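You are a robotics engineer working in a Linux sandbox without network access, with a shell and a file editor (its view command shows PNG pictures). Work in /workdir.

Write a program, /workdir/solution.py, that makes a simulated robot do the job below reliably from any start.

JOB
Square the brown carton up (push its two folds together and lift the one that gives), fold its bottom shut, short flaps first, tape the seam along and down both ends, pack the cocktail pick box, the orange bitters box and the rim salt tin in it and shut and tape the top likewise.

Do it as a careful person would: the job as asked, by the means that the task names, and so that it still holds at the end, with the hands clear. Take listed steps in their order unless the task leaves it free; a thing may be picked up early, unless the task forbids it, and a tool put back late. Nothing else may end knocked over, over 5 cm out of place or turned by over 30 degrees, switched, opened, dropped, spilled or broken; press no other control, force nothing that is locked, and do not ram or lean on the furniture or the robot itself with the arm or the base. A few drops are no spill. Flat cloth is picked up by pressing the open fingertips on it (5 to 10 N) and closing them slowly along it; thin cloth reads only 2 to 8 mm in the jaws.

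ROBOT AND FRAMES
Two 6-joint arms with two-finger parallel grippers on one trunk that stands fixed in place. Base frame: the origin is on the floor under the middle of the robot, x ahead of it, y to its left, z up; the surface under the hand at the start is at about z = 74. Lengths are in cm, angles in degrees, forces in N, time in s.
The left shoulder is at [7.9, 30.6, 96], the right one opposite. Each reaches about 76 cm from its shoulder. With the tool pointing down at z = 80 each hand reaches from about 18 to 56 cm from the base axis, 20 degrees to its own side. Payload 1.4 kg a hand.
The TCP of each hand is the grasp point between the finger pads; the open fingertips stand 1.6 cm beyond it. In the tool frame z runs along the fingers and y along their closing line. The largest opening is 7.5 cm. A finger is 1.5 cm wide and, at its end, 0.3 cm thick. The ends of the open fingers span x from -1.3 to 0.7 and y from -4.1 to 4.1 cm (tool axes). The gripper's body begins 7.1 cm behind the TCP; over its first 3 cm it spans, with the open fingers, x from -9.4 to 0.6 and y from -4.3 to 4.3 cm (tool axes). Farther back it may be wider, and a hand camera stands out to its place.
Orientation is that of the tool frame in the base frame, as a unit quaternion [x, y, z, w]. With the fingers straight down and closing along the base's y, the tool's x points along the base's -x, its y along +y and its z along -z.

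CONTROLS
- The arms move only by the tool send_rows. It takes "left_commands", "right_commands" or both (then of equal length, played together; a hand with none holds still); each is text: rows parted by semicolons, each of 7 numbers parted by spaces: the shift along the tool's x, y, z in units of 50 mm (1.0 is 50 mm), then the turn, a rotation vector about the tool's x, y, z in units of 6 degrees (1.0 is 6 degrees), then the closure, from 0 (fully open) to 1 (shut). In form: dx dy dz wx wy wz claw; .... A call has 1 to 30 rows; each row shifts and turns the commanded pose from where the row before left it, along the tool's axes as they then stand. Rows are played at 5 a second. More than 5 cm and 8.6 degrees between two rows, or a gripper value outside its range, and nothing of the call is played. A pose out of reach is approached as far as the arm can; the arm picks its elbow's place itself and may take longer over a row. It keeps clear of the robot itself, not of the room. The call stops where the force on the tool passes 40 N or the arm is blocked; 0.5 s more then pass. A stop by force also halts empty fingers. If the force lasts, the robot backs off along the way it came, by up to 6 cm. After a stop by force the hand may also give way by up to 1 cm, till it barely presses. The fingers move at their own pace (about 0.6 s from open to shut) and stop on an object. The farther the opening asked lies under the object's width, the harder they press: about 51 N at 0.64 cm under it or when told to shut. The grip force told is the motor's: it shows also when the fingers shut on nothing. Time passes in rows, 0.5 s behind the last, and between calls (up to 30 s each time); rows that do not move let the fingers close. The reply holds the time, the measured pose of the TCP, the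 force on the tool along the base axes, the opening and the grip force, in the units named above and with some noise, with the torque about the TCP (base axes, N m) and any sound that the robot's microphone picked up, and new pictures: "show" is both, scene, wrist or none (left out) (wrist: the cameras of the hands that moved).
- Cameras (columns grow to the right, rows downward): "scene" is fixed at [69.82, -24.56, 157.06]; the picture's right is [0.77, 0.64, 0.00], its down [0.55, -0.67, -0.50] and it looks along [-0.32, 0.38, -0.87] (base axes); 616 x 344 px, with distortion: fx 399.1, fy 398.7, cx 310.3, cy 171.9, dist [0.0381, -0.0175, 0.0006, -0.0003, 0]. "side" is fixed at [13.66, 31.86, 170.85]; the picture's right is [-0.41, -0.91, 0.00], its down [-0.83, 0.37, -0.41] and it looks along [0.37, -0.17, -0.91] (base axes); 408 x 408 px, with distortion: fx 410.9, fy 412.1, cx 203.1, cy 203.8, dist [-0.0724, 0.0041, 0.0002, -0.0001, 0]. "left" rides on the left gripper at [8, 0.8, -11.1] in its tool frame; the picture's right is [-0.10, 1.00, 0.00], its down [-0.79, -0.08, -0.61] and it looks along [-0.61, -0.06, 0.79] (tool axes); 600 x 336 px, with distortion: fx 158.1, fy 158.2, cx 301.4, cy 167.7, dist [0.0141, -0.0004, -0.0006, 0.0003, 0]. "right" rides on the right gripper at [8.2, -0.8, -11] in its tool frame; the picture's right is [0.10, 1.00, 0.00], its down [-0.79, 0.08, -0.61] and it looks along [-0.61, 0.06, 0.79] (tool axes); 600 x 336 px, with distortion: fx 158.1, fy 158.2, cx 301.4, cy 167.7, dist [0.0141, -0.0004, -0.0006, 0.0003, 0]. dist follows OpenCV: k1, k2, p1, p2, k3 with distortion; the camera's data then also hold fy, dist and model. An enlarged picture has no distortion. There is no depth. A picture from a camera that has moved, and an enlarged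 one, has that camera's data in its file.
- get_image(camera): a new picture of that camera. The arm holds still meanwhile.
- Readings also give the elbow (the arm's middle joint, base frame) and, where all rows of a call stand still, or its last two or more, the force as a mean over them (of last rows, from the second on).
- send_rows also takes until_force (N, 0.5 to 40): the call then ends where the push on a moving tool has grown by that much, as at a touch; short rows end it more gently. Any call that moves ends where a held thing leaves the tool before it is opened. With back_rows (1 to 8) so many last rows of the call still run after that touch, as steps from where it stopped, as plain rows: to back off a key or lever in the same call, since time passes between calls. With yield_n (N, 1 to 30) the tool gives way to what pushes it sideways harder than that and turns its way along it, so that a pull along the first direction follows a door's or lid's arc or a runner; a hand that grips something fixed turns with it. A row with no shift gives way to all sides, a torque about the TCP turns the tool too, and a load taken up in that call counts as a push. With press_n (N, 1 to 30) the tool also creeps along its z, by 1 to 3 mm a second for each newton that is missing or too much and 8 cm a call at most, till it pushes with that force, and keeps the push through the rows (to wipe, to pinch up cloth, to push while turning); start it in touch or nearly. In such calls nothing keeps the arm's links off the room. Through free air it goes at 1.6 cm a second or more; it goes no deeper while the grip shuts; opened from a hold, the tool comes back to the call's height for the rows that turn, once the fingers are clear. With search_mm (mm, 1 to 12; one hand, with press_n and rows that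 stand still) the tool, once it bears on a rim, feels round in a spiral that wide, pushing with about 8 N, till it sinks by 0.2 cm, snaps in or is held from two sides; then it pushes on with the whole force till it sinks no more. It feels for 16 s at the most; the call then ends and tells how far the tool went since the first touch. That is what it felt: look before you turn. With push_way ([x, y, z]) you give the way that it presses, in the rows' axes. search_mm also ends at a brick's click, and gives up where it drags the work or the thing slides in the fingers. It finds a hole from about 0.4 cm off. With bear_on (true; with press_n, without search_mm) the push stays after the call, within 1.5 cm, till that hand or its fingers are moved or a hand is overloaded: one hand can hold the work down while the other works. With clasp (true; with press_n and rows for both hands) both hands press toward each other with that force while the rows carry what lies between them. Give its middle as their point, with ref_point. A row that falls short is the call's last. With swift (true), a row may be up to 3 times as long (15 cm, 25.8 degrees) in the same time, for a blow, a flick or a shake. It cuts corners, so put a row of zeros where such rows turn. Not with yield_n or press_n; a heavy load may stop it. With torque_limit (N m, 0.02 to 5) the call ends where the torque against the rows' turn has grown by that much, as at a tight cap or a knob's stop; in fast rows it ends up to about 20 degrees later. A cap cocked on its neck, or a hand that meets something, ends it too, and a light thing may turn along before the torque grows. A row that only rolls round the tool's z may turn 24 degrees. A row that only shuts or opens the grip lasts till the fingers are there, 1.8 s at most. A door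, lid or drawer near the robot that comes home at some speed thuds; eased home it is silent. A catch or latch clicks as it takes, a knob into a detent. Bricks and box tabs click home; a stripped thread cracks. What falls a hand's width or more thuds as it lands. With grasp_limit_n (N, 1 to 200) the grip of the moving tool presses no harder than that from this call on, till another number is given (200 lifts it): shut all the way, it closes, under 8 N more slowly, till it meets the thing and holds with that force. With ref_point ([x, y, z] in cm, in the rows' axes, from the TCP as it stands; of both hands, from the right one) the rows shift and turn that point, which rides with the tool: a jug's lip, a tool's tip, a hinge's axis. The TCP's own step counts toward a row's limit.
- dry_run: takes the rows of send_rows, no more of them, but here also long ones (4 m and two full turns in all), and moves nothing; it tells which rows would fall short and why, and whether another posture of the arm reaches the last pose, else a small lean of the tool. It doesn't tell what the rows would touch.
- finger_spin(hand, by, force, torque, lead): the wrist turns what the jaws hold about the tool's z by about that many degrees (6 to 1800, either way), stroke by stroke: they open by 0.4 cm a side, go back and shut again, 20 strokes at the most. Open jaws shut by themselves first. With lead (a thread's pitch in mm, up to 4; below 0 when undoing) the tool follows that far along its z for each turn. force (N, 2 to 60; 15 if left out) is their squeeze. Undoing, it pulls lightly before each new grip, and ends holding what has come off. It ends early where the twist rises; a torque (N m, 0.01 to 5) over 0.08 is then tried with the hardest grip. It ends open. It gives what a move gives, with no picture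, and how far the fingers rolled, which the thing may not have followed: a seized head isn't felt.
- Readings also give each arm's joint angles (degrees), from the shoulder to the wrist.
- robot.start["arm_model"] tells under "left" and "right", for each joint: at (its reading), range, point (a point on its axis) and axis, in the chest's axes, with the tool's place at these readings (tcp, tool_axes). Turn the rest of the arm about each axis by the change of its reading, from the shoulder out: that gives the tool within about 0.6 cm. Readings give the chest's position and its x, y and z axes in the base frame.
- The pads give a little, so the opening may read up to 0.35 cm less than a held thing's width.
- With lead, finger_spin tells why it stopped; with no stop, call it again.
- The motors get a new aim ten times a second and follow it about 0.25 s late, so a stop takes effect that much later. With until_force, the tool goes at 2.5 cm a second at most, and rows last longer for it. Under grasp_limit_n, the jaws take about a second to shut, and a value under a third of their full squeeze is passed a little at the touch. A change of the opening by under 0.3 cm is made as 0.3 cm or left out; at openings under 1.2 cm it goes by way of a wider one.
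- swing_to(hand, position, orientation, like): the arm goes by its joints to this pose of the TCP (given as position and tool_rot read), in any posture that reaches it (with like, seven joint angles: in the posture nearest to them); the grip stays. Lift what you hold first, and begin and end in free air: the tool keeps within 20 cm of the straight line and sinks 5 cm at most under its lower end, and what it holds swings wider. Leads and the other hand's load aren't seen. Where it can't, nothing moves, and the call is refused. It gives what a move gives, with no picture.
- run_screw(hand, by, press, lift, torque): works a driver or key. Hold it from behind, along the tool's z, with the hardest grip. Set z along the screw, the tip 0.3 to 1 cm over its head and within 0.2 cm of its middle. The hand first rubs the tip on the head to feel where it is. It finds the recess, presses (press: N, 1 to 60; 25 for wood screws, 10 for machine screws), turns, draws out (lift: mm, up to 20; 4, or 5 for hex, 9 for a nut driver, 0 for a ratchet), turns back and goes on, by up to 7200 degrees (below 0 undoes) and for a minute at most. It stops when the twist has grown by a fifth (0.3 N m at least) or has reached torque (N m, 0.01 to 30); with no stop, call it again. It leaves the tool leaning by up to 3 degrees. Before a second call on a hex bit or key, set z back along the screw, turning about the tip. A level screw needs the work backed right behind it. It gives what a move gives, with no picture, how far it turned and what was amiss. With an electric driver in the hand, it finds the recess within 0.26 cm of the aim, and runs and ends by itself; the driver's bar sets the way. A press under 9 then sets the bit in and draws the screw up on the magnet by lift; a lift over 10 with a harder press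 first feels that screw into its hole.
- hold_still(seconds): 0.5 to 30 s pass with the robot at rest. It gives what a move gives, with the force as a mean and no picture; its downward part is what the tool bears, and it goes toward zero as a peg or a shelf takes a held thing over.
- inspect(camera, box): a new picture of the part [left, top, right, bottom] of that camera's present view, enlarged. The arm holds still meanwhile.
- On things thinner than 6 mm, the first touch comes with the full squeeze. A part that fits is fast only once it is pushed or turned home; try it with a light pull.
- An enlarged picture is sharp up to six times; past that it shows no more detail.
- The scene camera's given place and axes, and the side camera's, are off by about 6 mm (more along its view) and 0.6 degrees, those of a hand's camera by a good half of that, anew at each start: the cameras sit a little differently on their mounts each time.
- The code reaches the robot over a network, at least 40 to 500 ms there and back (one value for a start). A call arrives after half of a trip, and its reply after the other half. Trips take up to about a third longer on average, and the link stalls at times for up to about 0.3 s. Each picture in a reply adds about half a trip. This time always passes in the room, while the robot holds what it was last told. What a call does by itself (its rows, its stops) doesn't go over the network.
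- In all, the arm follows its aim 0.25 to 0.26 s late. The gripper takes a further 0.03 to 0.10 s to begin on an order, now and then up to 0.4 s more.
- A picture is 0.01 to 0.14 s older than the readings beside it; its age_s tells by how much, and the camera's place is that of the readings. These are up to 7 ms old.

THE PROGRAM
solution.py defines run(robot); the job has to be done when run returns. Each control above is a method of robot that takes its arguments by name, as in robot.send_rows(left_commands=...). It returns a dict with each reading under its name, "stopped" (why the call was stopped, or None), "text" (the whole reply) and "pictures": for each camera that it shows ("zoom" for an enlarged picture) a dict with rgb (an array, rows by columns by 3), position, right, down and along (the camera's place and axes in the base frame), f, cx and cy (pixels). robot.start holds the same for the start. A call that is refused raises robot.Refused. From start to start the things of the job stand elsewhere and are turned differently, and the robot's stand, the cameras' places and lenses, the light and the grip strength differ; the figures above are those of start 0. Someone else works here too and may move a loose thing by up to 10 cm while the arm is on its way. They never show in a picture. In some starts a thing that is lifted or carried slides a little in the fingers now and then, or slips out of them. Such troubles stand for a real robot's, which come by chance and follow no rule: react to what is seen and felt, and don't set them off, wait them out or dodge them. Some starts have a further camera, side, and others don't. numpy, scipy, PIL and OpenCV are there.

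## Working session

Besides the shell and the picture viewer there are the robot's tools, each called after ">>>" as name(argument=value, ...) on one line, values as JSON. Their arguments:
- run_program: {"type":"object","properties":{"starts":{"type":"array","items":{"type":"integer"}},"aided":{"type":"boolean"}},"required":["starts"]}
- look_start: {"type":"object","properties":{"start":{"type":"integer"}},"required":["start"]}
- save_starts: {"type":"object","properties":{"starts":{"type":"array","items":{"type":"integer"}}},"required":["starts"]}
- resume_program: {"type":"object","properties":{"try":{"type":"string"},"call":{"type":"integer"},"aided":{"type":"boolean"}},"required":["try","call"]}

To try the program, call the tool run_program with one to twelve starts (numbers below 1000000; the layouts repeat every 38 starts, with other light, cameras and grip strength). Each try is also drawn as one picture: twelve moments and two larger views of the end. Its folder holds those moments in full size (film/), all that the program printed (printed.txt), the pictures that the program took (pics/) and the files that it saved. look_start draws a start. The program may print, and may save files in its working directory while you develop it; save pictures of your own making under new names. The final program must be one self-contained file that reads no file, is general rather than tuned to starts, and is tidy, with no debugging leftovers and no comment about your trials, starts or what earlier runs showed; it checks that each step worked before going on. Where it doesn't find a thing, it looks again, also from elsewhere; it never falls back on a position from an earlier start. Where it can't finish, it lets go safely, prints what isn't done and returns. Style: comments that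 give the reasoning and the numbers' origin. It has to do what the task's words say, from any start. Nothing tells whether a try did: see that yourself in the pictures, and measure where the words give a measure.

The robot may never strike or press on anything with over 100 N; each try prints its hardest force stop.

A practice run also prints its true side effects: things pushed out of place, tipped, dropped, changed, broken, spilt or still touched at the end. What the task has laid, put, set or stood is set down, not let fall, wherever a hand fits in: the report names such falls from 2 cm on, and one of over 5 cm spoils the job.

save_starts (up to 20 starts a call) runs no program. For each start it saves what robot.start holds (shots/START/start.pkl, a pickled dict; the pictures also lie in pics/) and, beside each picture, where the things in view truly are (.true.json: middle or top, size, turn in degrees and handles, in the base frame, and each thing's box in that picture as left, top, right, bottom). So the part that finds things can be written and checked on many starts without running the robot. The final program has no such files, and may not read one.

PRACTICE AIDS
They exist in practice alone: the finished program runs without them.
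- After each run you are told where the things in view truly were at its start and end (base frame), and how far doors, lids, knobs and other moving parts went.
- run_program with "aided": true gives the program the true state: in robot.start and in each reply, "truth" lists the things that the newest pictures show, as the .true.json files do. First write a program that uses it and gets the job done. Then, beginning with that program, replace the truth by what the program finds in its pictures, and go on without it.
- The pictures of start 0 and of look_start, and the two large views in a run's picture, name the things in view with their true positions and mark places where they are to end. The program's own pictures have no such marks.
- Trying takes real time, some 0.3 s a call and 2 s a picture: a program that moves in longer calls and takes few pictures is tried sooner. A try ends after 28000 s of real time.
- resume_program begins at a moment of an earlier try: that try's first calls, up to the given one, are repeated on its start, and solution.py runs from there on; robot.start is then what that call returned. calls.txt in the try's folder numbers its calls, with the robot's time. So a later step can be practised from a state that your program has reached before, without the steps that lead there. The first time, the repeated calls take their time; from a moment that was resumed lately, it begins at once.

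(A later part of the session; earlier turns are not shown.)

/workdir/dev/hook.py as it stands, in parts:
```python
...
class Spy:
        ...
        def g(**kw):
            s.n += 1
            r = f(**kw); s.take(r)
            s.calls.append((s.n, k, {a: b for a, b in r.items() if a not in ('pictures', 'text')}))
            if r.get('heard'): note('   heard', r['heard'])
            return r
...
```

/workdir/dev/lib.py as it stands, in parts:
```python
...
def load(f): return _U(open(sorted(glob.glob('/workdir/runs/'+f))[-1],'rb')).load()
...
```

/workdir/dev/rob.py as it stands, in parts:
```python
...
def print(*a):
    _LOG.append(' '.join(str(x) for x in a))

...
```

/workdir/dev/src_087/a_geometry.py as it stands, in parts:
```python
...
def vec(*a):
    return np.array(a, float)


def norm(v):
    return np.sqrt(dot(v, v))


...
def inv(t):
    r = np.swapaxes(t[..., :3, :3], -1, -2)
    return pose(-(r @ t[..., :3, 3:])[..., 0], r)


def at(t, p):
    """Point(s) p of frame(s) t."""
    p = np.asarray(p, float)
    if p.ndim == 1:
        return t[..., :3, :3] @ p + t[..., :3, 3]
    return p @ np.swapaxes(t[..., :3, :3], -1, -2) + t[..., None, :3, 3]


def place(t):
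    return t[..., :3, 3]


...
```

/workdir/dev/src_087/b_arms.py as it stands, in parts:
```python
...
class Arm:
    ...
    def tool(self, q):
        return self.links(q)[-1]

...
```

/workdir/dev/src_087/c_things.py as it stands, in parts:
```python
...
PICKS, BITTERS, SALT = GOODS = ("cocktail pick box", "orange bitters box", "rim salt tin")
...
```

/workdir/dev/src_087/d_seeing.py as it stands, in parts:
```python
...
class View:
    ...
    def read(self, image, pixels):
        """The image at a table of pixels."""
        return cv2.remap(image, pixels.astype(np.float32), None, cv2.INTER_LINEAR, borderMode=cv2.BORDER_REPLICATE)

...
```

```bash
cd /workdir/dev && cat hook.py; cat t53.py; cat /workdir/src/c_things.py
```

```text
# ================= dev hook
import pickle, base64, traceback, time as _time, sys as _sys, io as _io
np.set_printoptions(precision=1, suppress=True, linewidth=2200)
_LOG = []
class Spy:
    def __init__(s, robot, n=0):
        s.r, s.n, s.start, s.Refused, s.truth, s.now, s.calls = robot, n, robot.start, robot.Refused, {}, {}, []
        s.take(robot.start)
    def take(s, r):
        s.now = {t['name']: t for t in r.get('truth', [])}; s.truth.update(s.now)
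    def __getattr__(s, k):
        f = getattr(s.r, k)
        def g(**kw):
            s.n += 1
            r = f(**kw); s.take(r)
            s.calls.append((s.n, k, {a: b for a, b in r.items() if a not in ('pictures', 'text')}))
            if r.get('heard'): note('   heard', r['heard'])
            return r
        return g
def note(*a):
    _LOG.append('%d ' % SPY.n + ' '.join('%.2f' % x if isinstance(x, float) else str(x) for x in a))
def ctruth():
    T = SPY.now
    a = lambda k: '%d' % round(T['brown carton ' + k]['now']) if 'brown carton ' + k in T else '-'
    c = T.get('brown carton', {})
    return ' '.join(str(x) for x in ['|C', *c.get('centre', []), 'y', c.get('yaw'), 't', c.get('tilt'), 'W', a('left wall'), 'b', *[a(k + ' bottom flap') for k in ('left', 'right', 'front', 'back')], 't', *[a(k + ' top flap') for k in ('left', 'right', 'front', 'back')]])
class _P(pickle.Pickler):
    def persistent_id(s, o):
        if isinstance(o, Spy): return 'SPY'
        if isinstance(o, type) and globals().get(o.__name__) is o and o.__module__ == __name__: return o.__name__
class _U(pickle.Unpickler):
    def persistent_load(s, k): return globals()[k]
def dumps(o):
    b = _io.BytesIO(); _P(b).dump(o); return b.getvalue()
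def loads(b): return _U(_io.BytesIO(b)).load()
def checkpoint(bench, name):
    note('== checkpoint', name); open(f'cp_{name}_{SPY.n}.pkl', 'wb').write(dumps(bench))
def zoom(bench, cam, P, half):
    v = bench.rig.view(cam); u, w = v.project(np.array(P, float)); r = half * v.focus[0] / norm(P - place(v.eye)); H, W = v.rgb.shape[:2]
    SPY.inspect(camera=cam, box=[int(max(u - r, 0)), int(max(w - r, 0)), int(min(u + r, W)), int(min(w + r, H))])
VIEWS = []
_view = Rig.view
def view_(s, *a, **k):
    v = _view(s, *a, **k); v.raw = np.uint8(v.rgb.clip(0, 255)); v.call = SPY.n; v.truth = dict(SPY.now); w = View.__new__(View); w.__dict__.update(v.__dict__, rgb=None, chroma=None); VIEWS.append(w); return v
Rig.view = view_
def run(robot):
    global SPY
    SPY = Spy(robot, CALL)
    try:
        if STATE:
            bench = loads(base64.b64decode(STATE))
            for o, k, v in ((bench, 'held', {}), (bench, 'packed', {}), (bench, 'homes', {}), (bench.rig, 'borne', {h: [] for h in HANDS})): o.__dict__.setdefault(k, v)
        else:
            bench = Bench(Rig(SPY))
        main(bench)
    except Exception:
        note('FAIL', ' < '.join('%s:%d' % (f.name, f.lineno) for f in traceback.extract_tb(_sys.exc_info()[2])[:0:-1]), repr(_sys.exc_info()[1]))
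    finally:
        for v in VIEWS: v.rgb = cv2.imencode('.png', v.raw)[1]; v.chroma = v.raw = None
        open('views.pkl', 'wb').write(dumps(VIEWS)); open('end.pkl', 'wb').write(dumps(bench))
        open('log.txt', 'w').write('\n'.join(_LOG) + '\n'); pickle.dump((SPY.calls, SPY.truth), open('calls.pkl', 'wb'))
def cerr(frame, opening):
    T = SPY.now; W = np.array([place(frame @ wall_frame(i, opening)) for i in range(4)]); out = []
    for k in ('brown carton', 'brown carton back wall', 'brown carton left wall', 'brown carton right wall'):
        if k in T: d = W - T[k]['centre']; out.append(d[norm(d).argmin()])
    return 'err %s %.1f ' % (np.mean(out, 0), norm(np.array(out)).max()) + ctruth() if out else ''
def trace(bench, plans, a, b, every=1, frame=None, speed=5):
    for i in range(a, b, every):
        j = min(i + every, b); bench.play(plans, STEPS[i:j], speed)
        R = (bench.poses[CARTON] if frame is None else frame)[:3, :3]
        note(j - 1, *[(at(bench.rig.tool(p.hand), p.stroke.touch) - at(p.frames[j - 1] @ p.tools[j - 1], p.stroke.touch)) @ R for p in plans], ctruth())
def terr(name, t):
    T = SPY.now.get('red tape gun' if name == TAPE_GUN else name) or SPY.now.get(name)
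    return 'err %s %.1f' % (place(t) - T['centre'], wrap(2 * (heading(t) - T.get('yaw', 0))) / 2) if T else ''
_position = position
def position(bench, planning):
    open(f'cp_at{SPY.n}_{SPY.n}.pkl', 'wb').write(dumps(bench)); return _position(bench, planning)
def fine(bench, plans, a, n, frame=None):
    """from step a-1 to a in n parts"""
    K = bench.poses[CARTON]
    for s in np.linspace(0, 1, n + 1)[1:]:
        mix = lambda t: t[a - 1] * (1 - s) + t[a] * s
        bench.rig.move({p.hand: [mix(bench.postures(p))] for p in plans}, 5, {p.hand: [(p.stroke.touch, p.frames[a][:3, :3] @ mix(p.stroke.forces))] for p in plans}, {p.hand: mix(p.stroke.widths) for p in plans})
        note(*[at(inv(K) @ bench.rig.tool(p.hand), p.stroke.touch) for p in plans], ctruth())
def where():
    return ' < '.join('%s:%d' % (f.name, f.lineno) for f in traceback.extract_tb(_sys.exc_info()[2])[:0:-1])
def job(bench, a=0, b=99):
    rig = bench.rig; t0 = _time.time()
    if FROM:
        rig.reply = SPY.start; a = bench.__dict__.get('stage', a)
    for i, (what, step) in list(enumerate(JOB))[a:b]:
        bench.stage = i; open(f'cp_s{i}_{SPY.n}.pkl', 'wb').write(dumps(bench)); note(f'== s{i}', what, '%.0fs' % (_time.time() - t0), 'cpu %.0f' % _time.process_time())
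        if mishap := persist(bench, step):
            note('GAVE UP', what, mishap); break
    else: note('DONE %.0fs' % (_time.time() - t0))
    bench.draw_back()
    for c in bench.rig.seats: zoom(bench, c, place(bench.poses[CARTON]), 17)
"""largest force reading per stage"""
from lib import *
import re
for run in sorted(sum((glob.glob('/workdir/runs/'+r+'_*') for r in sys.argv[1:]),[])):
    calls,_=pickle.load(open(run+'/calls.pkl','rb'))
    S=[(int(l.split()[0]),l.split()[2]) for l in open(run+'/log.txt') if '== s' in l]+[(9999,'')];out=[]
    for (a,s),(b,_) in zip(S,S[1:]):
        F=[(norm(vec(*r[h+'_ft_force'])),n,h[0]) for n,k,r in calls if a<n<=b and 'left_ft_force' in r for h in HANDS]
        if F and max(F)[0]>17: out.append('%s %d@%d%s'%(s,*max(F)))
    print(run[-11:],*out,'stops',[n for n,k,r in calls if r.get('stopped')])


# ---------------------------------------------------------------- the things
# A model is a list of (shape, pose). Colours are chromaticities as View computes them.

CARD, TAPE, RED = (.11, .13), (.23, .21), (.48, .02)
ORANGE, BLUE, GREEN, PAINT = (.3, .21), (-.07, -.17), (-.18, .09), (-.03, -.11)


class Shape:
    """A box, or with round_=True an upright cylinder, given by its half sizes."""

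    def __init__(self, half, colour=None, round_=False):
        self.half, self.colour, self.round = vec(*half), colour, round_
        if colour is None:
            return
        if round_:
            a = np.arange(0, 360, 15)
            ring = np.stack([cos(a), sin(a), 0 * a], 1) * self.half
        else:
            ring = np.array([(1, 1, 0), (-1, 1, 0), (-1, -1, 0), (1, -1, 0)]) * self.half
        ahead, up = np.roll(ring, -1, 0), EZ * self.half
        sides = unit(np.cross(ahead - ring, EZ))
        samples = []
        for i, (a, b, side) in enumerate(zip(ring, ahead, sides)):
            for start, end, face in ((a + up, b + up, EZ), (a - up, b - up, -EZ),
                                     (a - up, a + up, sides[i - 1])):
                count = round(norm(end - start) / .75)
                samples += [(start + (end - start) * (k + .5) / count, unit(end - start), side, face)
                            for k in range(count)]
        # Points along the edges, the edge's direction there, and the normals of its two faces.
        self.points, self.ways, self.face_a, self.face_b = np.array(samples).transpose(1, 0, 2)

    def distance(self, p):
        """How far outside it the points are, which are given as three rows."""
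        d = np.abs(p) - np.float32(self.half[:, None])
        if self.round:
            d = np.stack([np.sqrt(p[0] ** 2 + p[1] ** 2) - float(self.half[0]), d[2]])
        return np.sqrt((np.maximum(d, 0) ** 2).sum(0)) + np.minimum(d.max(0), 0)

    def hit(self, eye, rays):
        """How far along each ray it is entered (inf if missed)."""
        with np.errstate(divide="ignore", invalid="ignore"):
            a, b = (-self.half - eye) / rays, (self.half - eye) / rays
            enter, leave = np.minimum(a, b), np.maximum(a, b)
            if self.round:
                square = dot(rays[:, :2], rays[:, :2])
                middle = -(rays[:, :2] @ eye[:2]) / square
                chord = np.sqrt(middle ** 2 - (eye[:2] @ eye[:2] - self.half[0] ** 2) / square)
                enter[:, 0], leave[:, 0] = middle - chord, middle + chord
            enter, leave = enter.max(1), leave.min(1)
            return np.where((enter < leave) & (enter > 0), enter, np.inf)


def moved(t, model):
    return [(shape, t @ local) for shape, local in model]


def gaps(points, model):
    """How far each point is from the model. Beyond 11 cm that does not matter."""
    rows = np.ascontiguousarray(points.reshape(-1, 3).T, np.float32)
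    nearest = np.full(rows.shape[1], 99, np.float32)
    for begun in range(0, len(nearest), 8000):
        some, part = rows[:, begun:begun + 8000], nearest[begun:begun + 8000]
        middle, half = (some.max(1) + some.min(1)) / 2, np.ptp(some, 1) / 2
        for shape, t in model:
            t = np.float32(t)
            if (np.abs((middle - place(t)) @ t[:3, :3]) - half @ np.abs(t[:3, :3]) - shape.half).max() < 11:
                np.minimum(part, shape.distance(t[:3, :3].T @ (some - t[:3, 3:])), out=part)
    return nearest.reshape(points.shape[:-1])


# The carton: 21 x 15 inside, card 0.35 thick. Its frame lies in its middle when it is square,
# x across, y along its length and z toward the end that is being shut. The four walls are
# numbered counter-clockwise from the one at -x, so that the even ones are the long ones.
THICK, FLAP = .35, 7.66
HINGE = (5.05, 4.66, 5.05, 4.66)
WALLS = [Shape((THICK / 2, w, h), CARD) for w, h in zip((10.5, 7.5) * 2, HINGE)]
FLAPS = [Shape((THICK / 2, w, FLAP / 2), CARD) for w in (10.25, 7.2) * 2]
OPEN, SHUT = (0, 0, 0, 0), (90, 90, 90, 90)


def ahead_of_middle(opening):
    """How far wall 0 is shifted along the carton when that is not square."""
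    return 7.5 * cos(opening) * EY


def corners(opening):
    """The inner corners, when the fold between walls 0 and 3 has opened by that angle."""
    a, b, across = vec(-7.5, 10.5, 0), vec(-7.5, -10.5, 0), 15 * vec(sin(opening), -cos(opening), 0)
    return np.array([a, b, b + across, a + across]) + ahead_of_middle(opening)


def wall_frame(i, opening=90):
    """In the middle of wall i, with x pointing into the carton."""
    ends = corners(opening)
    along = ends[(i + 1) % 4] - ends[i]
    return pose(ends[i] + along / 2) @ rz(angle(along[0], -along[1])) @ shift(-THICK / 2, 0, 0)


def flap_frame(i, fold, opening=90):
    """In the middle of upper flap i's hinge, with z toward its free edge."""
    return wall_frame(i, opening) @ shift(0, 0, HINGE[i]) @ ry(fold)


def carton_model(opening=90, upper=OPEN, lower=OPEN):
    """Four walls, four upper flaps, four lower flaps."""
    walls = [wall_frame(i, opening) for i in range(4)]
    model = list(zip(WALLS, walls))
    for sign, folds in ((1, upper), (-1, lower)):
        model += [(FLAPS[i], walls[i] @ pose(sign * HINGE[i] * EZ) @ ry(sign * folds[i]) @ pose(sign * FLAP / 2 * EZ))
                  for i in range(4)]
    return model


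LYING = shift(0, 0, 7.5 + THICK) @ ry(-90)  # from the table under wall 0 to the carton's frame

# The tape gun as it lies on its side: x toward its nose, y toward the side of its blade.
ROLLER, ROLLER_RADIUS, HANDLE_Y = vec(14.05, -5.2, 0), 1.2, -1.7
GUN = [(Shape((6, 1.05, 1.4), RED), shift(-9.3, HANDLE_Y, 0)),
       (Shape((3.7, 3.7, .05), RED, True), shift(3.3, .75, 2.45)),
       (Shape((5.5, 5.5, 2.6), round_=True), shift(3.3, .75, -.25)),
       (Shape((ROLLER_RADIUS, ROLLER_RADIUS, 2.7), round_=True), pose(ROLLER)),
       (Shape((4, 1.9, 2.7)), shift(9.7, -2.1, 0) @ rz(-35))]
CARTON, TAPE_GUN, GUN_BOARD, GIFT_BOARD, LEAFLET = "carton", "tape gun", "tape gun board", "gift board", "leaflet"
PICKS, BITTERS, SALT = GOODS = ("cocktail pick box", "orange bitters box", "rim salt tin")
BOARD = .9
MODELS = {
    TAPE_GUN: GUN,
    GUN_BOARD: [(Shape((17, 8, BOARD / 2), CARD), pose())],
    GIFT_BOARD: [(Shape((8, 14, BOARD / 2), CARD), pose())],
    LEAFLET: [(Shape((.5, 22, 14.1)), shift(9.65 + 4.4 * side, 0, 13.2) @ ry(-20 * side)) for side in (-1, 1)],
    PICKS: [(Shape((6, 2.25, 1.1), BLUE), pose())],
    BITTERS: [(Shape((5.5, 2, 2), ORANGE), pose())],
    SALT: [(Shape((2.9, 2.9, .5), round_=True), shift(0, 0, 1.35)), (Shape((2.72, 2.72, 1.35), GREEN, True), shift(0, 0, -.55)),
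           (Shape((2.35, 2.35, .05), GREEN, True), shift(0, 0, 1.85))],
}
BALLS = {
    TAPE_GUN: np.array([(3.3 + 3 * cos(a), .75 + 3 * sin(a), -.2, 2.9) for a in range(0, 360, 45)]
                       + beads((-14, HANDLE_Y, 0, 1.7), (-4, HANDLE_Y, 0, 1.7), 4) + [(9.5, -2, 0, 2.7), (13, -4.3, 0, 2.5)]),
    PICKS: np.array([(x, y, 0, 1.3) for x in np.linspace(-4.8, 4.8, 5) for y in (-1.1, 1.1)]),
    BITTERS: np.array(beads((-3.6, 0, 0, 2.2), (3.6, 0, 0, 2.2), 4)),
    SALT: np.array([(cos(a), sin(a), 0, 2) for a in range(0, 360, 90)]),
}
WIDTHS = {TAPE_GUN: 2.2, PICKS: 4.5, BITTERS: 4, SALT: 5.5}
RESTS = {TAPE_GUN: 2.9, PICKS: 1.1, BITTERS: 2, SALT: 1.9}  # height of a thing's middle over its base
PERIODS = {TAPE_GUN: 360, PICKS: 180, BITTERS: 180, SALT: 20}  # after this turn it is as before
TURNS = {TAPE_GUN: range(0, 360, 10), PICKS: range(0, 180, 12), BITTERS: range(0, 180, 12), SALT: [0]}
# The beam that carries the arms and the mast on it.
TRUNK = [(Shape((12, 43, 3)), shift(4, 0, 82.4)), (Shape((6, 6, 45), round_=True), shift(-4.5, 0, 130))]
SHOULDER = {hand: [(Shape((5.3, 5.3, 9), round_=True), pose(MOUNT[hand] - EZ))] for hand in HANDS}
TABLE_TOP = [(Shape((150, 150, 10)), shift(0, 0, TABLE - 10))]
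CEILING = [(Shape((150, 150, 10)), shift(0, 0, 150))]  # lamps hang above 140 cm
FLAT = moved(LYING, carton_model(2))


def beyond(direction, distance):
    """All that lies farther than the distance in that direction, as a part of a model."""
    return Shape((50, 200, 100)), rz(direction) @ shift(distance + 50, 0, 100)
```

```bash
cd /workdir/dev && cat > t70.py <<'E'
"""t70 run a b hand: readings per call"""
from lib import *
run,a,b_,h=sys.argv[1],int(sys.argv[2]),int(sys.argv[3]),sys.argv[4]
name=sys.argv[5] if len(sys.argv)>5 else 'tape gun'
calls,_=pickle.load(open(f'/workdir/runs/{run}/calls.pkl','rb'));b=load(run+'/end.pkl')
np.set_printoptions(precision=1)
for n,k,r in calls:
    if a<=n<=b_ and k=='send_rows':
        b.rig.reply=r;T={t['name']:t for t in r.get('truth',[])};g=T.get(name) or T.get('red '+name) or {}
        print(n,place(b.rig.tool(h)),b.rig.tool(h)[:3,2],vec(*r[h+'_ft_force']),r[h+'_width'],r[h+'_gripper_force'],np.int32(b.rig.read(h)),g.get('centre'),g.get('yaw'),g.get('tilt'),(r.get('stopped') or '')[:30])
E
python3 t70.py 087_start160 690 705 right; python3 t70.py 087_start156 644 655 right;  python3 t70.py 087_start160 270 300 right
```

```text
690 [ 24.5 -15.8 104.5] [ 0.4  0.3 -0.8] [0.9 1.  1.2] 4.78 0.0 [ 37 -25 111  60   0  -6] [42.3, -35.2, 77.8] 49.0 0 
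691 [ 39.  -40.6  82.9] [-0.  0. -1.] [-2.6  0.2  0. ] 4.78 0.0 [-11  28 103  47   0 -66] [42.3, -35.2, 77.8] 49.0 0 
696 [ 39.2 -40.7  82.8] [ 0.  0. -1.] [-2.1  1.1 -0.1] 4.78 0.0 [-11  29 103  47   0 -66] [42.3, -35.2, 77.8] 49.0 0 
697 [ 39.3 -40.6  77.7] [-0.  0. -1.] [0.2 0.1 0.8] 4.78 0.1 [-11  35 106  37   0 -66] [42.3, -35.2, 77.8] 49.0 0 
698 [ 39.3 -40.7  77.7] [-0.  0. -1.] [-1.9  0.5  0.7] 2.19 57.0 [-11  35 106  37   0 -66] [42.2, -35.2, 77.8] 49.0 0 
699 [ 39.4 -40.6  82.6] [ 0.  0. -1.] [-1.4  1.1 -4.6] 2.16 57.5 [-11  29 103  46   0 -66] [42.2, -35.2, 80.5] 49.0 1 
700 [ 34.6 -36.2  82.7] [ 0.  0. -1.] [ 1.7 -1.1 -5.6] 2.16 57.0 [ -9  23 113  43   0 -20] [40.6, -34.4, 80.6] 5.0 1 
701 [ 34.2 -36.2  79.1] [-0.  0. -1.] [-2.6  0.9 34.9] 2.16 57.0 [ -9  27 116  36   0 -20] [40.8, -34.3, 77.8] 5.0 0 
702 [ 34.6 -36.2  79.6] [-0. -0. -1.] [ 1.5 -0.7 17.7] 2.16 56.7 [ -9  27 115  37   0 -20] [40.7, -34.3, 77.8] 5.0 0 stopped in row 2 (right hand):
703 [ 34.6 -36.2  79.6] [-0. -0. -1.] [ 0.6 -0.9 17. ] 2.16 56.9 [ -9  27 115  37   0 -20] [40.7, -34.3, 77.8] 5.0 0 
704 [ 23.8 -16.7 103.5] [ 0.4  0.3 -0.9] [-0.1  0.5 -5.1] 2.16 57.0 [ 36 -24 112  63   0  -6] [27.9, -11.9, 104.6] 38.0 28 
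705 [ 24.3 -16.  104.5] [ 0.4  0.3 -0.9] [ 1.1 -1.2 -4.9] 2.16 56.9 [ 37 -25 111  61   0  -6] [28.5, -11.3, 105.9] 38.0 31 
644 [32.2 16.1 97.4] [ 0.7  0.7 -0. ] [-1.4  4.8 -1.4] 2.2 52.7 [ 72  24 123 -60 -27 -27] [33.6, 14.3, 94.3] -48.0 89 
645 [31.  17.2 97.9] [ 0.7  0.7 -0. ] [-0.1 -2.7 -3.9] 2.2 53.5 [ 73  23 121 -57 -28 -21] [32.4, 15.2, 94.4] -51.0 88 
646 [31.  17.2 97.9] [ 0.7  0.7 -0. ] [-0.4 -2.1 -3.6] 2.2 53.0 [ 73  23 121 -57 -28 -21] [32.5, 15.2, 94.4] -51.0 88 
647 [31.  17.2 97.9] [ 0.7  0.7 -0. ] [-1.2 -3.6 -4. ] 2.2 52.6 [ 73  23 121 -57 -28 -21] [32.5, 15.2, 94.4] -51.0 88 
648 [ 55.1 -35.8  88.5] [ 0.6 -0.4 -0.7] [-3.6  0.3 -4. ] 2.2 53.1 [ -2  22 110   2 -22  59] [53.3, -32.1, 85.1] 97.0 46 
649 [ 37.2 -48.   81.5] [-0.  0. -1.] [ 1.9 -1.8 -5.4] 2.2 53.1 [-36  26 110  43   0 102] [39.8, -43.3, 81.3] 40.0 3 
650 [ 37.6 -47.6  77.7] [-0.  0. -1.] [-2.3 -1.9 20.2] 2.2 53.5 [-37  31 113  33   2 102] [40.2, -43.0, 78.0] 39.0 2 
651 [ 37.5 -47.6  77.6] [-0.  0. -1.] [-2.4 -0.4 23.8] 2.2 53.1 [-37  31 113  33   1 102] [40.2, -43.0, 78.0] 39.0 2 
652 [ 37.7 -47.7  77.9] [-0.  0. -1.] [-0.4  0.2  0.7] 4.79 0.0 [-37  31 113  34   2 102] [40.1, -43.1, 77.8] 40.0 0 
653 [ 37.7 -47.7  77.9] [-0.  0. -1.] [ 0.1 -0.1  0.9] 4.79 0.0 [-37  31 113  34   2 102] [40.1, -43.1, 77.8] 40.0 0 
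654 [ 25.7 -15.2 101.9] [ 0.4  0.3 -0.9] [-0.4  0.7 -0.5] 4.79 0.0 [ 37 -24 116  55   0   6] [41.2, -38.2, 77.8] 41.0 0 
655 [ 23.8 -14.7 103. ] [ 0.4  0.3 -0.8] [ 1.8 -0.2  0.5] 4.79 0.1 [ 42 -27 116  57   0   0] [41.2, -38.2, 77.8] 41.0 0 
271 [ 34.6 -36.2  83.1] [ 0. -0. -1.] [-2.4  0.3  0. ] 0.0 44.1 [ -9  22 112  43   0 -20] [40.8, -34.2, 77.8] 4.0 0 
272 [ 34.5 -36.2  83. ] [ 0. -0. -1.] [-0.1  0.4  0.1] 4.83 0.1 [ -9  22 113  44   0 -20] [40.8, -34.2, 77.8] 4.0 0 
277 [ 34.5 -36.3  83. ] [ 0. -0. -1.] [ 0.9  0.3 -0.1] 4.83 0.1 [ -9  22 113  44   0 -20] [40.8, -34.2, 77.8] 4.0 0 
278 [ 34.6 -36.4  78.1] [ 0. -0. -1.] [-0.1  0.1  1.1] 4.83 0.0 [ -9  29 116  33   0 -20] [40.8, -34.2, 77.8] 4.0 0 
279 [ 34.6 -36.4  78.1] [ 0. -0. -1.] [-0.6  0.   1.5] 2.19 57.5 [ -9  29 116  33   0 -20] [40.8, -34.3, 77.8] 5.0 0 
280 [ 34.9 -36.4  82.8] [ 0. -0. -1.] [ 1.  -0.6 -2.4] 0.0 38.4 [ -9  23 112  42   0 -20] [40.7, -36.0, 77.8] 7.0 0 stopped in row 8 (right hand):
281 [ 34.9 -36.4  82.8] [ 0. -0. -1.] [-0.4  0.  -0.8] 0.0 37.7 [ -9  23 112  42   0 -21] [40.7, -36.0, 77.8] 7.0 0 
282 [ 34.9 -36.4  82.8] [ 0. -0. -1.] [ 0.3  0.3 -0.1] 7.5 0.0 [ -9  23 112  42   0 -21] [40.7, -36.0, 77.8] 7.0 0 
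283 [ 34.9 -36.4  82.8] [ 0. -0. -1.] [-0.5 -0.3  0. ] 7.5 0.1 [ -9  23 112  42   0 -21] [40.7, -36.0, 77.8] 7.0 0 
284 [ 22.9 -14.  104.9] [ 0.4  0.4 -0.8] [0.  0.  1.1] 7.5 0.0 [ 43 -25 110  61   0  -6] [40.7, -36.0, 77.8] 7.0 0 
293 [ 22.9 -14.1 104.9] [ 0.4  0.4 -0.8] [-0.8 -0.6 -1.8] 4.81 0.1 [ 43 -25 110  62   0  -6] None None None 
294 [ 34.5 -38.2  82.7] [ 0.  0. -1.] [ 0.3 -0.5  0.5] 4.81 0.1 [-12  23 112  43   0 -26] [40.7, -36.0, 77.8] 7.0 0 
299 [ 34.5 -38.2  82.8] [ 0.  0. -1.] [ 0.2 -0.2  0.1] 4.81 0.1 [-12  23 112  43   0 -26] [40.7, -36.0, 77.8] 7.0 0 
300 [ 34.5 -38.2  77.9] [ 0.  0. -1.] [-0.6  0.2  0.1] 4.81 0.2 [-12  29 116  33   0 -26] [40.7, -36.0, 77.8] 7.0 0 
```

```bash
cd /workdir/dev && sed -n 1,124p ../src/b_arms.py; cat ../src/e_paths.py
```

```text
# ---------------------------------------------------------------- the arms
# Link lengths and ranges are those of robot.start["arm_model"]. The joints are: azimuth,
# shoulder, elbow, wrist pitch, wrist swing and roll. A posture q holds their true angles.

MOUNT = {LEFT: vec(6, 30, 96), RIGHT: vec(6, -30, 96)}
LOW = vec(-148, -88, 25, -88, -88, -118)
HIGH = vec(148, 118, 175, 88, 88, 118)
LINKS = [(shift(0, 0, 0), 2, 1), (shift(2, 0, 0), 1, 1), (shift(0, 0, 26.4), 1, 1),
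         (shift(-6, 0, 24.5), 1, 1), (shift(0, 0, 7.4), 0, -1), (shift(0, 0, 0), 2, 1)]
TOOL = shift(4.4, 0, 16.63)
TIP, WIDE = vec(0, 0, 1.6), 7.5
WEIGHTS = [(1, (0, 0, 13), 12.7), (2, (-6, 0, 12), 9.8), (3, (-3, 0, 5), 7.8), (5, (0, 0, 6), 8.8)]
SOFTNESS = np.degrees(1 / vec(260, 260, 260, 12, 12, 10))  # degrees that a motor gives per N m

# What the motors' readings leave out, as usual value and spread: the joints' zeros, their
# flex per N m, the arm's seat on the trunk and the camera's on the hand.
FAULTS, FAULT_SPREADS = np.array(
    [(0, 1), (0, 1), (0, 1), (0, 3), (0, 2), (0, 5)]
    + [(.03, .001), (.035, .03), (.02, .03), (.45, .25), (.9, .3), (.5, .001)]
    + [(0, .6), (0, .4), (-.35, .3), (0, .5), (-1.2, .5), (0, .001)]
    + [(0, .3)] * 3 + [(0, .35)] * 3).T


class Arm:
    """The kinematics of one arm with its faults; without them, as the robot believes it to be."""

    def __init__(self, hand, faults=0 * FAULTS):
        self.hand, self.faults = hand, faults
        self.zeros, self.flex, seat, camera = np.split(faults, (6, 12, 18))
        self.base, self.camera_seat = pose(MOUNT[hand]) @ nudge(seat), nudge(camera)

    def links(self, q):
        """The frames of the six links and the tool."""
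        t, frames = self.base, []
        for i, (step, axis, sign) in enumerate(LINKS):
            t = t @ step @ spin(axis, sign * q[..., i])
            frames.append(t)
        return frames + [t @ TOOL]

    def tool(self, q):
        return self.links(q)[-1]

    def joints(self, t):
        """Closed-form inverse of tool. Beyond reach, the elbow leaves its range."""
        t = inv(self.base) @ t
        x, z, wrist = t[..., :3, 0], t[..., :3, 2], at(t, -place(TOOL))
        azimuth = angle(wrist[..., 1], wrist[..., 0])
        out = np.stack([cos(azimuth), sin(azimuth), 0 * azimuth], -1)
        pitch = wrap(angle(dot(z, out), z[..., 2]) - 130) + 130
        swing = np.degrees(np.arcsin(np.clip(dot(z, np.cross(EZ, out)), -1, 1)))
        unrolled = cos(pitch)[..., None] * out - sin(pitch)[..., None] * EZ
        roll = angle(dot(np.cross(unrolled, x), z), dot(unrolled, x))
        r, h = dot(wrist, out) - 2 - 7.4 * sin(pitch), wrist[..., 2] - 7.4 * cos(pitch)
        upper, fore = 26.4, np.hypot(6, 24.5)
        c = (r * r + h * h - upper ** 2 - fore ** 2) / (2 * upper * fore)
        bend = np.degrees(np.arccos(np.clip(c, -1, 1)))
        shoulder = angle(r, h) - angle(fore * sin(bend), upper + fore * cos(bend))
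        elbow = bend + angle(6, 24.5)
        return np.stack([azimuth, shoulder, elbow - 200 * np.maximum(c - 1, 0),
                         pitch - shoulder - elbow, swing, roll], -1)

    def leeway(self, q):
        """Degrees to the nearest end of a joint's range."""
        return np.minimum(q - self.zeros - LOW, HIGH + self.zeros - q).min(-1)

    def torques(self, q, loads):
        """The joints' torques for exerting these (link, point on it, force) loads."""
        frames, torque = self.links(q), 0 * q
        axes = np.stack([sign * f[..., :3, axis] for f, (_, axis, sign) in zip(frames, LINKS)], -2)
        pivots = np.stack([place(f) for f in frames[:6]], -2)
        for link, point, force in loads:
            lever = at(frames[link], point)[..., None, :] - pivots
            torque = torque + dot(axes, np.cross(lever, force[..., None, :])) / 100 * (np.arange(6) <= link)
        return torque

    def misreading(self, q):
        """True angles less read ones, for an empty hand."""
        weights = [(link, point, weight * EZ) for link, point, weight in WEIGHTS]
        return self.zeros - self.flex * self.torques(q, weights)


def beads(a, b, count):
    return list(np.linspace(a, b, count))


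# The arm as balls (x, y, z, radius) in the frames of its links, measured from pictures.
ARM_BALLS = [np.array(balls) for balls in (
    [(0, 0, -7, 3.8), (1, 0, -1, 4.8)],
    beads((0, 0, 6, 3.4), (0, 0, 21, 3.4), 5) + [(0, 0, 26.4, 4.8)],
    [(-4.5, 0, 3, 4.6)] + beads((-6, 0, 8, 3.3), (-6, 0, 20, 3.3), 4) + [(-6, 0, 24.5, 4.5)],
    [(-3.5, 0, 3.5, 3.6), (-6.8, 0, 7.4, 3.7)])]
# In the tool's frame: the wrist, the gripper's body with its camera, and one finger from its
# tip to its heel, with y counted from its inner face.
WRIST = [(-4.4, 0, -16.6, 3.6), (-4.4, 0, -12.6, 3.6)]
PALM = ([(x, y, -8.4, 1.9) for x in (-7.8, -4.4, -1) for y in (-2.9, 0, 2.9)]
        + beads((1.5, 0, -11.5, 1), (5.5, 0, -11.5, 1), 3) + [(8.6, 0, -11.8, 1.5)])
FINGER = np.array([(0, .15, 1.2, .45), (-.3, .3, .2, .6), (-.3, .5, -1.2, .85), (-1.7, .5, -1, .8),
                   (-.5, .9, -3, 1.1), (-3.4, 1, -2.6, 1.2), (-.9, 1.4, -5.3, 1.5),
                   (-4.4, 1.4, -4.6, 1.6), (-6.4, 1.2, -3.9, 1.3), (-8.4, 1.2, -4.5, 1.3)])
PARTS = ARM_BALLS + [WRIST, PALM, FINGER, FINGER * (1, -1, 1, 1)]
PART_OF = np.repeat(range(len(PARTS)), [len(part) for part in PARTS])
RADII, HAND = np.concatenate(PARTS)[:, 3], np.concatenate(PARTS[4:])
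NOTHING = np.zeros((0, 4))


def hand_balls(width):
    side = (1. * (PART_OF == 6) - (PART_OF == 7))[PART_OF >= 4]
    return HAND[:, :3] + np.multiply.outer(width, side)[..., None] / 2 * EY


class Body:
    """An arm with its jaws at some width and, as balls in the tool's frame, what it carries."""

    def __init__(self, arm, width=0., cargo=NOTHING):
        self.arm, self.hand, self.cargo = arm, hand_balls(width), cargo[:, :3]
        self.radii = np.concatenate([RADII, cargo[:, 3]])
        self.part = np.concatenate([PART_OF, np.full(len(cargo), 8)])

    def balls(self, q):
        frames = self.arm.links(q)
        return np.concatenate([at(frame, balls[:, :3]) for frame, balls in zip(frames, ARM_BALLS)]
                              + [at(frames[6], self.hand), at(frames[6], self.cargo)], -2)


# ---------------------------------------------------------------- paths

class Trouble(Exception):
    """A step cannot be done or has not worked."""


def gap_between(a, radii_a, b, radii_b):
    """The least gap between two sets of balls. One product gives all the squares, as aa + bb - 2 ab."""
    def padded(p):
        return np.concatenate([p, dot(p, p)[..., None], np.ones_like(p[..., :1])], -1, dtype=np.float32)

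    apart = padded(a) @ np.swapaxes(padded(b)[..., [0, 1, 2, 4, 3]] * np.float32([-2, -2, -2, 1, 1]), -1, -2).copy()
    np.sqrt(np.abs(apart, out=apart), out=apart)
    apart -= np.float32(radii_a[:, None] + radii_b)
    return apart.min((-1, -2))


def own_gap(body, balls):
    """The room between an arm's far end and the trunk, the other shoulder, its own upper arm and its forearm."""
    def part(inner, outer):
        mine = (body.part >= inner) & (body.part <= outer)
        return balls[..., mine, :], body.radii[mine]

    far, radii = part(2, 8)
    return np.minimum.reduce([(gaps(far, TRUNK + SHOULDER[OTHER[body.arm.hand]]) - radii).min(-1) - .4, gap_between(*part(0, 1), *part(3, 8)) - 1.6,
                              gap_between(*part(2, 2), *part(5, 8)) + 1.5])


def stride(a, b, degrees=2.):
    return np.linspace(a, b, 2 + int(np.abs((b - a) * (1, 1, 1, .6, .6, .5)).max() / degrees))


def route(start, goal, room, wanted, random):
    """A list of postures from start to goal along which the gaps room(q) keep up to what is wanted.

    Two random trees are grown toward each other, and the path is then shortened.
    """
    ends = np.array([start, goal])
    at_ends = np.minimum(room(ends), wanted) - .15

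    def free(a, b):
        """The part of the straight way from a to b that is free. Near a tight end, less room will do."""
        q = stride(a, b)
        need = np.minimum(wanted, (at_ends + .08 * np.maximum(norm(q[:, None] - ends) - 4, 0)[..., None]).min(1))
        blocked = np.flatnonzero((room(q) < need).any(1))
        return (q[max(blocked[0] - 2, 0)], False) if len(blocked) else (b, True)

    def grow(tree, target):
        branch = min(tree, key=lambda branch: norm(branch[-1] - target))
        reached, arrived = free(branch[-1], target)
        if arrived or norm(reached - branch[-1]) > 3:
            tree.append(branch + [reached])
        return arrived

    trees = [[start]], [[goal]]
    for turn in range(500):
        mine, other = trees[::-1] if turn % 2 else trees
        if turn:
            near = mine[random.integers(len(mine))][-1]
            grow(mine, np.clip(near + random.normal(0, 25, 6) - (0, 10, 10, 0, 0, 0), LOW + 9, HIGH - 9))
        if grow(other, mine[-1][-1]):
            break
    else:
        return None
    path = trees[0][-1] + trees[1][-1][-2::-1]
    for _ in range(40 * (len(path) > 2)):
        if len(path) > 2:
            i, j = sorted(random.choice(len(path) - 1, 2, replace=False))
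            a, b = [path[k] + random.random() * (path[k + 1] - path[k]) for k in (i, j)]
            if free(path[i], path[j + 1])[1]:
                path[i + 1:j + 1] = []
            elif free(a, b)[1]:
                path[i + 1:j + 1] = [a, b]
    return path
```

```bash
cd /workdir/dev && cat > t71.py <<'E'
"""slides of held things in the fingers"""
from lib import *
np.set_printoptions(precision=1)
for run in sorted(sum((glob.glob('/workdir/runs/'+r+'_*') for r in sys.argv[1:]),[])):
    try: calls,_=pickle.load(open(run+'/calls.pkl','rb'));b=load(run[14:]+'/end.pkl')
    except Exception as e: continue
    out=[]
    for h in HANDS:
      for name,w in (('tape gun',2.2),(PICKS,4.5),(BITTERS,4),(SALT,5.5)):
        ref=None;last=None
        for n,k,r in calls:
            if k!='send_rows' or 'truth' not in r: continue
            T={t['name']:t for t in r['truth']};g=T.get(name) or T.get('red '+name)
            holding=r[h+'_gripper_force']>8 and abs(r[h+'_width']-w)<.5
            if not holding:
                if ref is not None and r[h+'_width']<w-.5: out.append(f'{name[:4]}@{n} LOST')
                ref=None;continue
            if not g: continue
            b.rig.reply=r;p=at(inv(b.rig.tool(h)),vec(*g['centre']))
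            if norm(p)>14: continue
            if ref is not None and norm(p-ref)>1.: out.append(f'{name[:4]}@{n} {p-ref}')
            ref=p
    if out: print(run[14:],*out)
    else: print(run[14:],end='; ')
E
python3 t71.py 079 080 081 083 084 085 086 087 2>&1 | cut -c1-400
```

```text
079_start41 tape@375 [ 0.2 -0.1  1.1] tape@423 [ 0.7 -0.7  0.1] oran@517 [3.2 0.1 3.7]
079_start54 cock@457 [-0.6 -0.8 -0.3] oran@455 [-0.9 -0.1  4.8]
079_start55 cock@571 [-0.4 -1.3  0.2] oran@570 [-1.  -0.   4.8] rim @622 [-1.1  1.  -0. ]
079_start57; 079_start60 oran@639 [ 3.2 -0.   3.4]
079_start62 cock@500 [-0.1 -1.3  0.3] oran@499 [-1.   0.1  4.5]
079_start63 oran@526 [-1.   0.1  4.8] oran@554 LOST
079_start66 tape@376 [0.6 1.  0.1] tape@422 [0.4 1.1 0.3] tape@857 [ 0.4  0.7 -0.6] tape@901 [ 0.5  0.7 -0.5] tape@922 [ 0.9 -0.5  0.4] tape@945 [ 0.5  1.  -0.6] tape@966 [ 0.9 -0.5  0.3] tape@989 [ 0.5  0.9 -0.5] cock@535 [ 0.2  1.4 -0.4] cock@536 [-0.8 -0.6 -0. ] oran@513 [ 3.2 -0.1  3.6] oran@581 [ 1.3  0.3 -0.3] rim @624 [ 1.2  0.2 -0. ]
079_start69 oran@419 [-1.1  0.   4.9]
079_start70 oran@462 [-1.   0.   4.6]
079_start72 oran@421 [-1.   0.   4.7]
079_start75 cock@433 [-0.9 -0.3 -0.3] oran@414 [0.8 0.  4.7] tape@312 [1.  1.2 0.9] tape@319 [-0.2 -1.1 -0.6] tape@336 [-0.9 -0.3  0.3]
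080_start38 cock@362 [ 0.8 -0.7 -0.2] oran@361 [-1.1  0.   4.6] oran@388 [1.1 1.7 0.2] rim @411 [ 1.4  1.6 -0.1] tape@292 [-0.6 -0.   0.8] tape@555 [0.4 0.5 0.8]
080_start39 oran@443 [-1.1 -0.   4.9] tape@665 [ 0.6  0.7 -0.4]
080_start40 oran@419 [ 0.  -0.1  5. ] tape@309 [ 0.7  0.5 -0.5] tape@631 [ 0.8  0.6 -0.6]
080_start42 cock@374 [ 1.   0.2 -0.6] cock@392 [-1.3  0.5 -0.1] oran@373 [-0.1 -0.   4.7] oran@417 [-0.9  0.4 -0.5] tape@625 [ 0.7 -0.7  0.5]
080_start43 oran@421 [-1.   0.   5.2]
080_start44 oran@360 [-1.1 -0.   4.9] rim @412 [1.1 0.4 0.2] tape@266 [-0.8 -0.6  0.7] tape@293 [ 0.9 -0.1 -0.6] tape@555 [-0.7 -0.8  0.6]
080_start45 tape@372 [ 0.7  1.  -0.1] tape@423 [ 0.6  1.  -0.1] tape@473 [ 0.8  1.  -0.1] tape@528 [0.6 1.1 0. ] tape@579 [ 0.7  1.  -0.1] tape@630 [ 0.6  1.1 -0. ] tape@684 [ 0.6  1.1 -0.1] tape@735 [ 0.7  1.  -0.1] tape@787 [ 0.6  0.8 -0.1] tape@844 [ 0.7  0.8 -0.4] tape@900 [ 0.7  0.7 -0.3] tape@958 [ 0.5  0.9 -0.2]
080_start46 cock@391 [-1.   0.8  0.2] oran@389 [-0.4 -0.1  4.9] oran@418 [-0.9  1.   0.1] rim @450 [ 0.8 -1.   0.2] tape@290 [ 0.2 -1.1 -0.6] tape@619 [ 0.5 -0.8 -0.6]
080_start48 cock@451 [-0.2  1.   0. ] oran@449 [-1.1 -0.1  4.7]
080_start49 cock@380 [-1.3  0.  -0.7] oran@378 [-1.1  0.1  4.7] rim @429 [ 0.6  1.  -0.2] tape@286 [ 1.3  0.3 -0.7] tape@572 [ 1.3  0.9 -0.6] tape@583 [ 0.2  1.  -0.1] tape@586 [-0.5 -2.   0.2] tape@610 [ 1.2  0.9 -0.6] tape@635 [-0.9 -0.   0.7] tape@658 [ 1.3  0.9 -0.6] tape@710 [ 1.2  0.7 -0.7] tape@736 [-0.8  0.1  0.6]
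080_start51 oran@401 [-1.  -0.   4.8] oran@429 LOST
080_start52 cock@438 [-0.7  0.7 -0.3] oran@437 [-1.   0.1  4.8] tape@315 [ 0.9  1.6 -0.6] tape@322 [-0.1 -1.1  0.1] tape@341 [-0.9  0.1  0.8] tape@671 [1.1 1.2 0.7]
081_start45 tape@423 [ 0.7  1.  -0. ]
083_start443231 tape@285 [1.4 0.6 1. ] tape@303 [0.1 1.  0.1]
084_start645779; 085_start645779; 086_start116 cock@399 [ 0.9  0.6 -0.1] oran@398 [-0.1 -0.   4.9] oran@399 [ 8.6 14.6  1.4] oran@400 [-1.8  3.4 -1.4] oran@401 [ 0.   0.1 -4.7] oran@417 [-1.1  0.1  4.8] tape@302 [ 0.7  0.5 -0.5] tape@617 [ 0.9  0.5 -0.5]
086_start117 oran@426 [2.5 0.2 4. ]
086_start126 oran@526 [-1.1  0.   4.8] tape@367 [ 0.5 -0.9 -0. ] tape@381 [-0.9  0.3  0.4] tape@403 [ 0.5 -0.9 -0.3] tape@426 [ 0.6 -0.2  2.1] tape@432 [-0.1  0.4 -2.3]
086_start130 cock@458 [-0.6 -0.8 -0.3] oran@456 [-1.1  0.   4.7] oran@483 [-0.5 -0.   0.9] rim @507 LOST tape@651 [-1.   0.3  0. ]
086_start133 oran@430 [2.6 0.  4.1]
086_start136 oran@423 [2.9 0.  3.6]
086_start138 cock@401 [-0.5 -1.3  0.5] cock@402 [ 1.2 -1.1 -0.7] oran@400 [-1.  -0.2  4.8] oran@427 [-0.3 -1.   0.1] oran@446 [ 1.1 -1.2 -0.1] rim @496 [-1.8  1.4  0.2] rim @497 [ 0.8  1.  -0.4]
086_start139; 086_start142; 086_start143 oran@412 [ 0. -0.  5.]
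086_start144 oran@406 [-0.1  0.1  4.7]
086_start151 oran@374 [ 0.9 -0.1  4.8] tape@279 [1.5 1.4 0.6] tape@287 [-0.4 -1.2 -0.5] tape@602 [1.1 0.6 0.3]
087_start126; 087_start139 oran@395 [-1.   0.   4.7]
087_start142 cock@466 [-0.9 -0.6 -0.5] cock@484 [-0.8 -0.6 -0.3] oran@464 [1.8 0.1 4.7] oran@510 [-0.9 -1.1 -0.2] oran@529 [ 1.2  0.1 -0.1] rim @553 [-1.8 -0.2  0.3]
087_start152 oran@381 [-1.2  0.1  4.6] oran@408 [ 1.1  1.7 -0.1]
087_start153 oran@390 [-1.1  0.   4.7] tape@281 [ 0.7 -0.2 -0.7] tape@598 [ 0.8  0.2 -0.7]
087_start156 cock@398 [ 0.9  0.3 -0.7] cock@416 [-1.1 -0.  -0.4] oran@397 [-0.1 -0.   4.6] tape@648 [ 1.  -0.6 -0.1]
087_start157 oran@463 [-1.3 -0.1  4.7]
087_start158 cock@434 LOST tape@339 [-0.8 -0.6  0.8] tape@366 [-0.5  0.9  0.3] tape@367 [ 0.9 -0.3 -0.9]
087_start159 oran@445 [-1.   0.   4.9] tape@334 [ 0.8  0.7 -0.3] tape@636 [ 0.8  0.7 -0.2]
087_start160 cock@437 [-0.9  0.8  0. ] oran@435 [-0.3  0.   5.1] oran@464 [-0.4  1.  -0.1] tape@280 LOST tape@340 [ 0.1 -1.2 -0.6] tape@366 [-0.5  0.4  1. ] tape@650 [ 0.1 -1.1 -0.3] tape@676 [-0.9  0.4  0.3] tape@699 [0.2 0.1 2.3] tape@701 [-0.6 -0.  -0.8]
087_start162 tape@320 [-0.7 -1.4  0.5] tape@346 [-0.8  0.5  0.5] tape@347 [ 0.9  0.8 -0.6]
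087_start163 cock@380 [-1.5 -0.4 -0.5] oran@378 [-1.1 -0.   4.7] rim @429 [ 0.7  1.3 -0. ] tape@286 [ 1.1  0.5 -0.5] tape@313 [-0.8 -0.7  0.6] tape@586 [ 0.9  0.7 -0.7]
```

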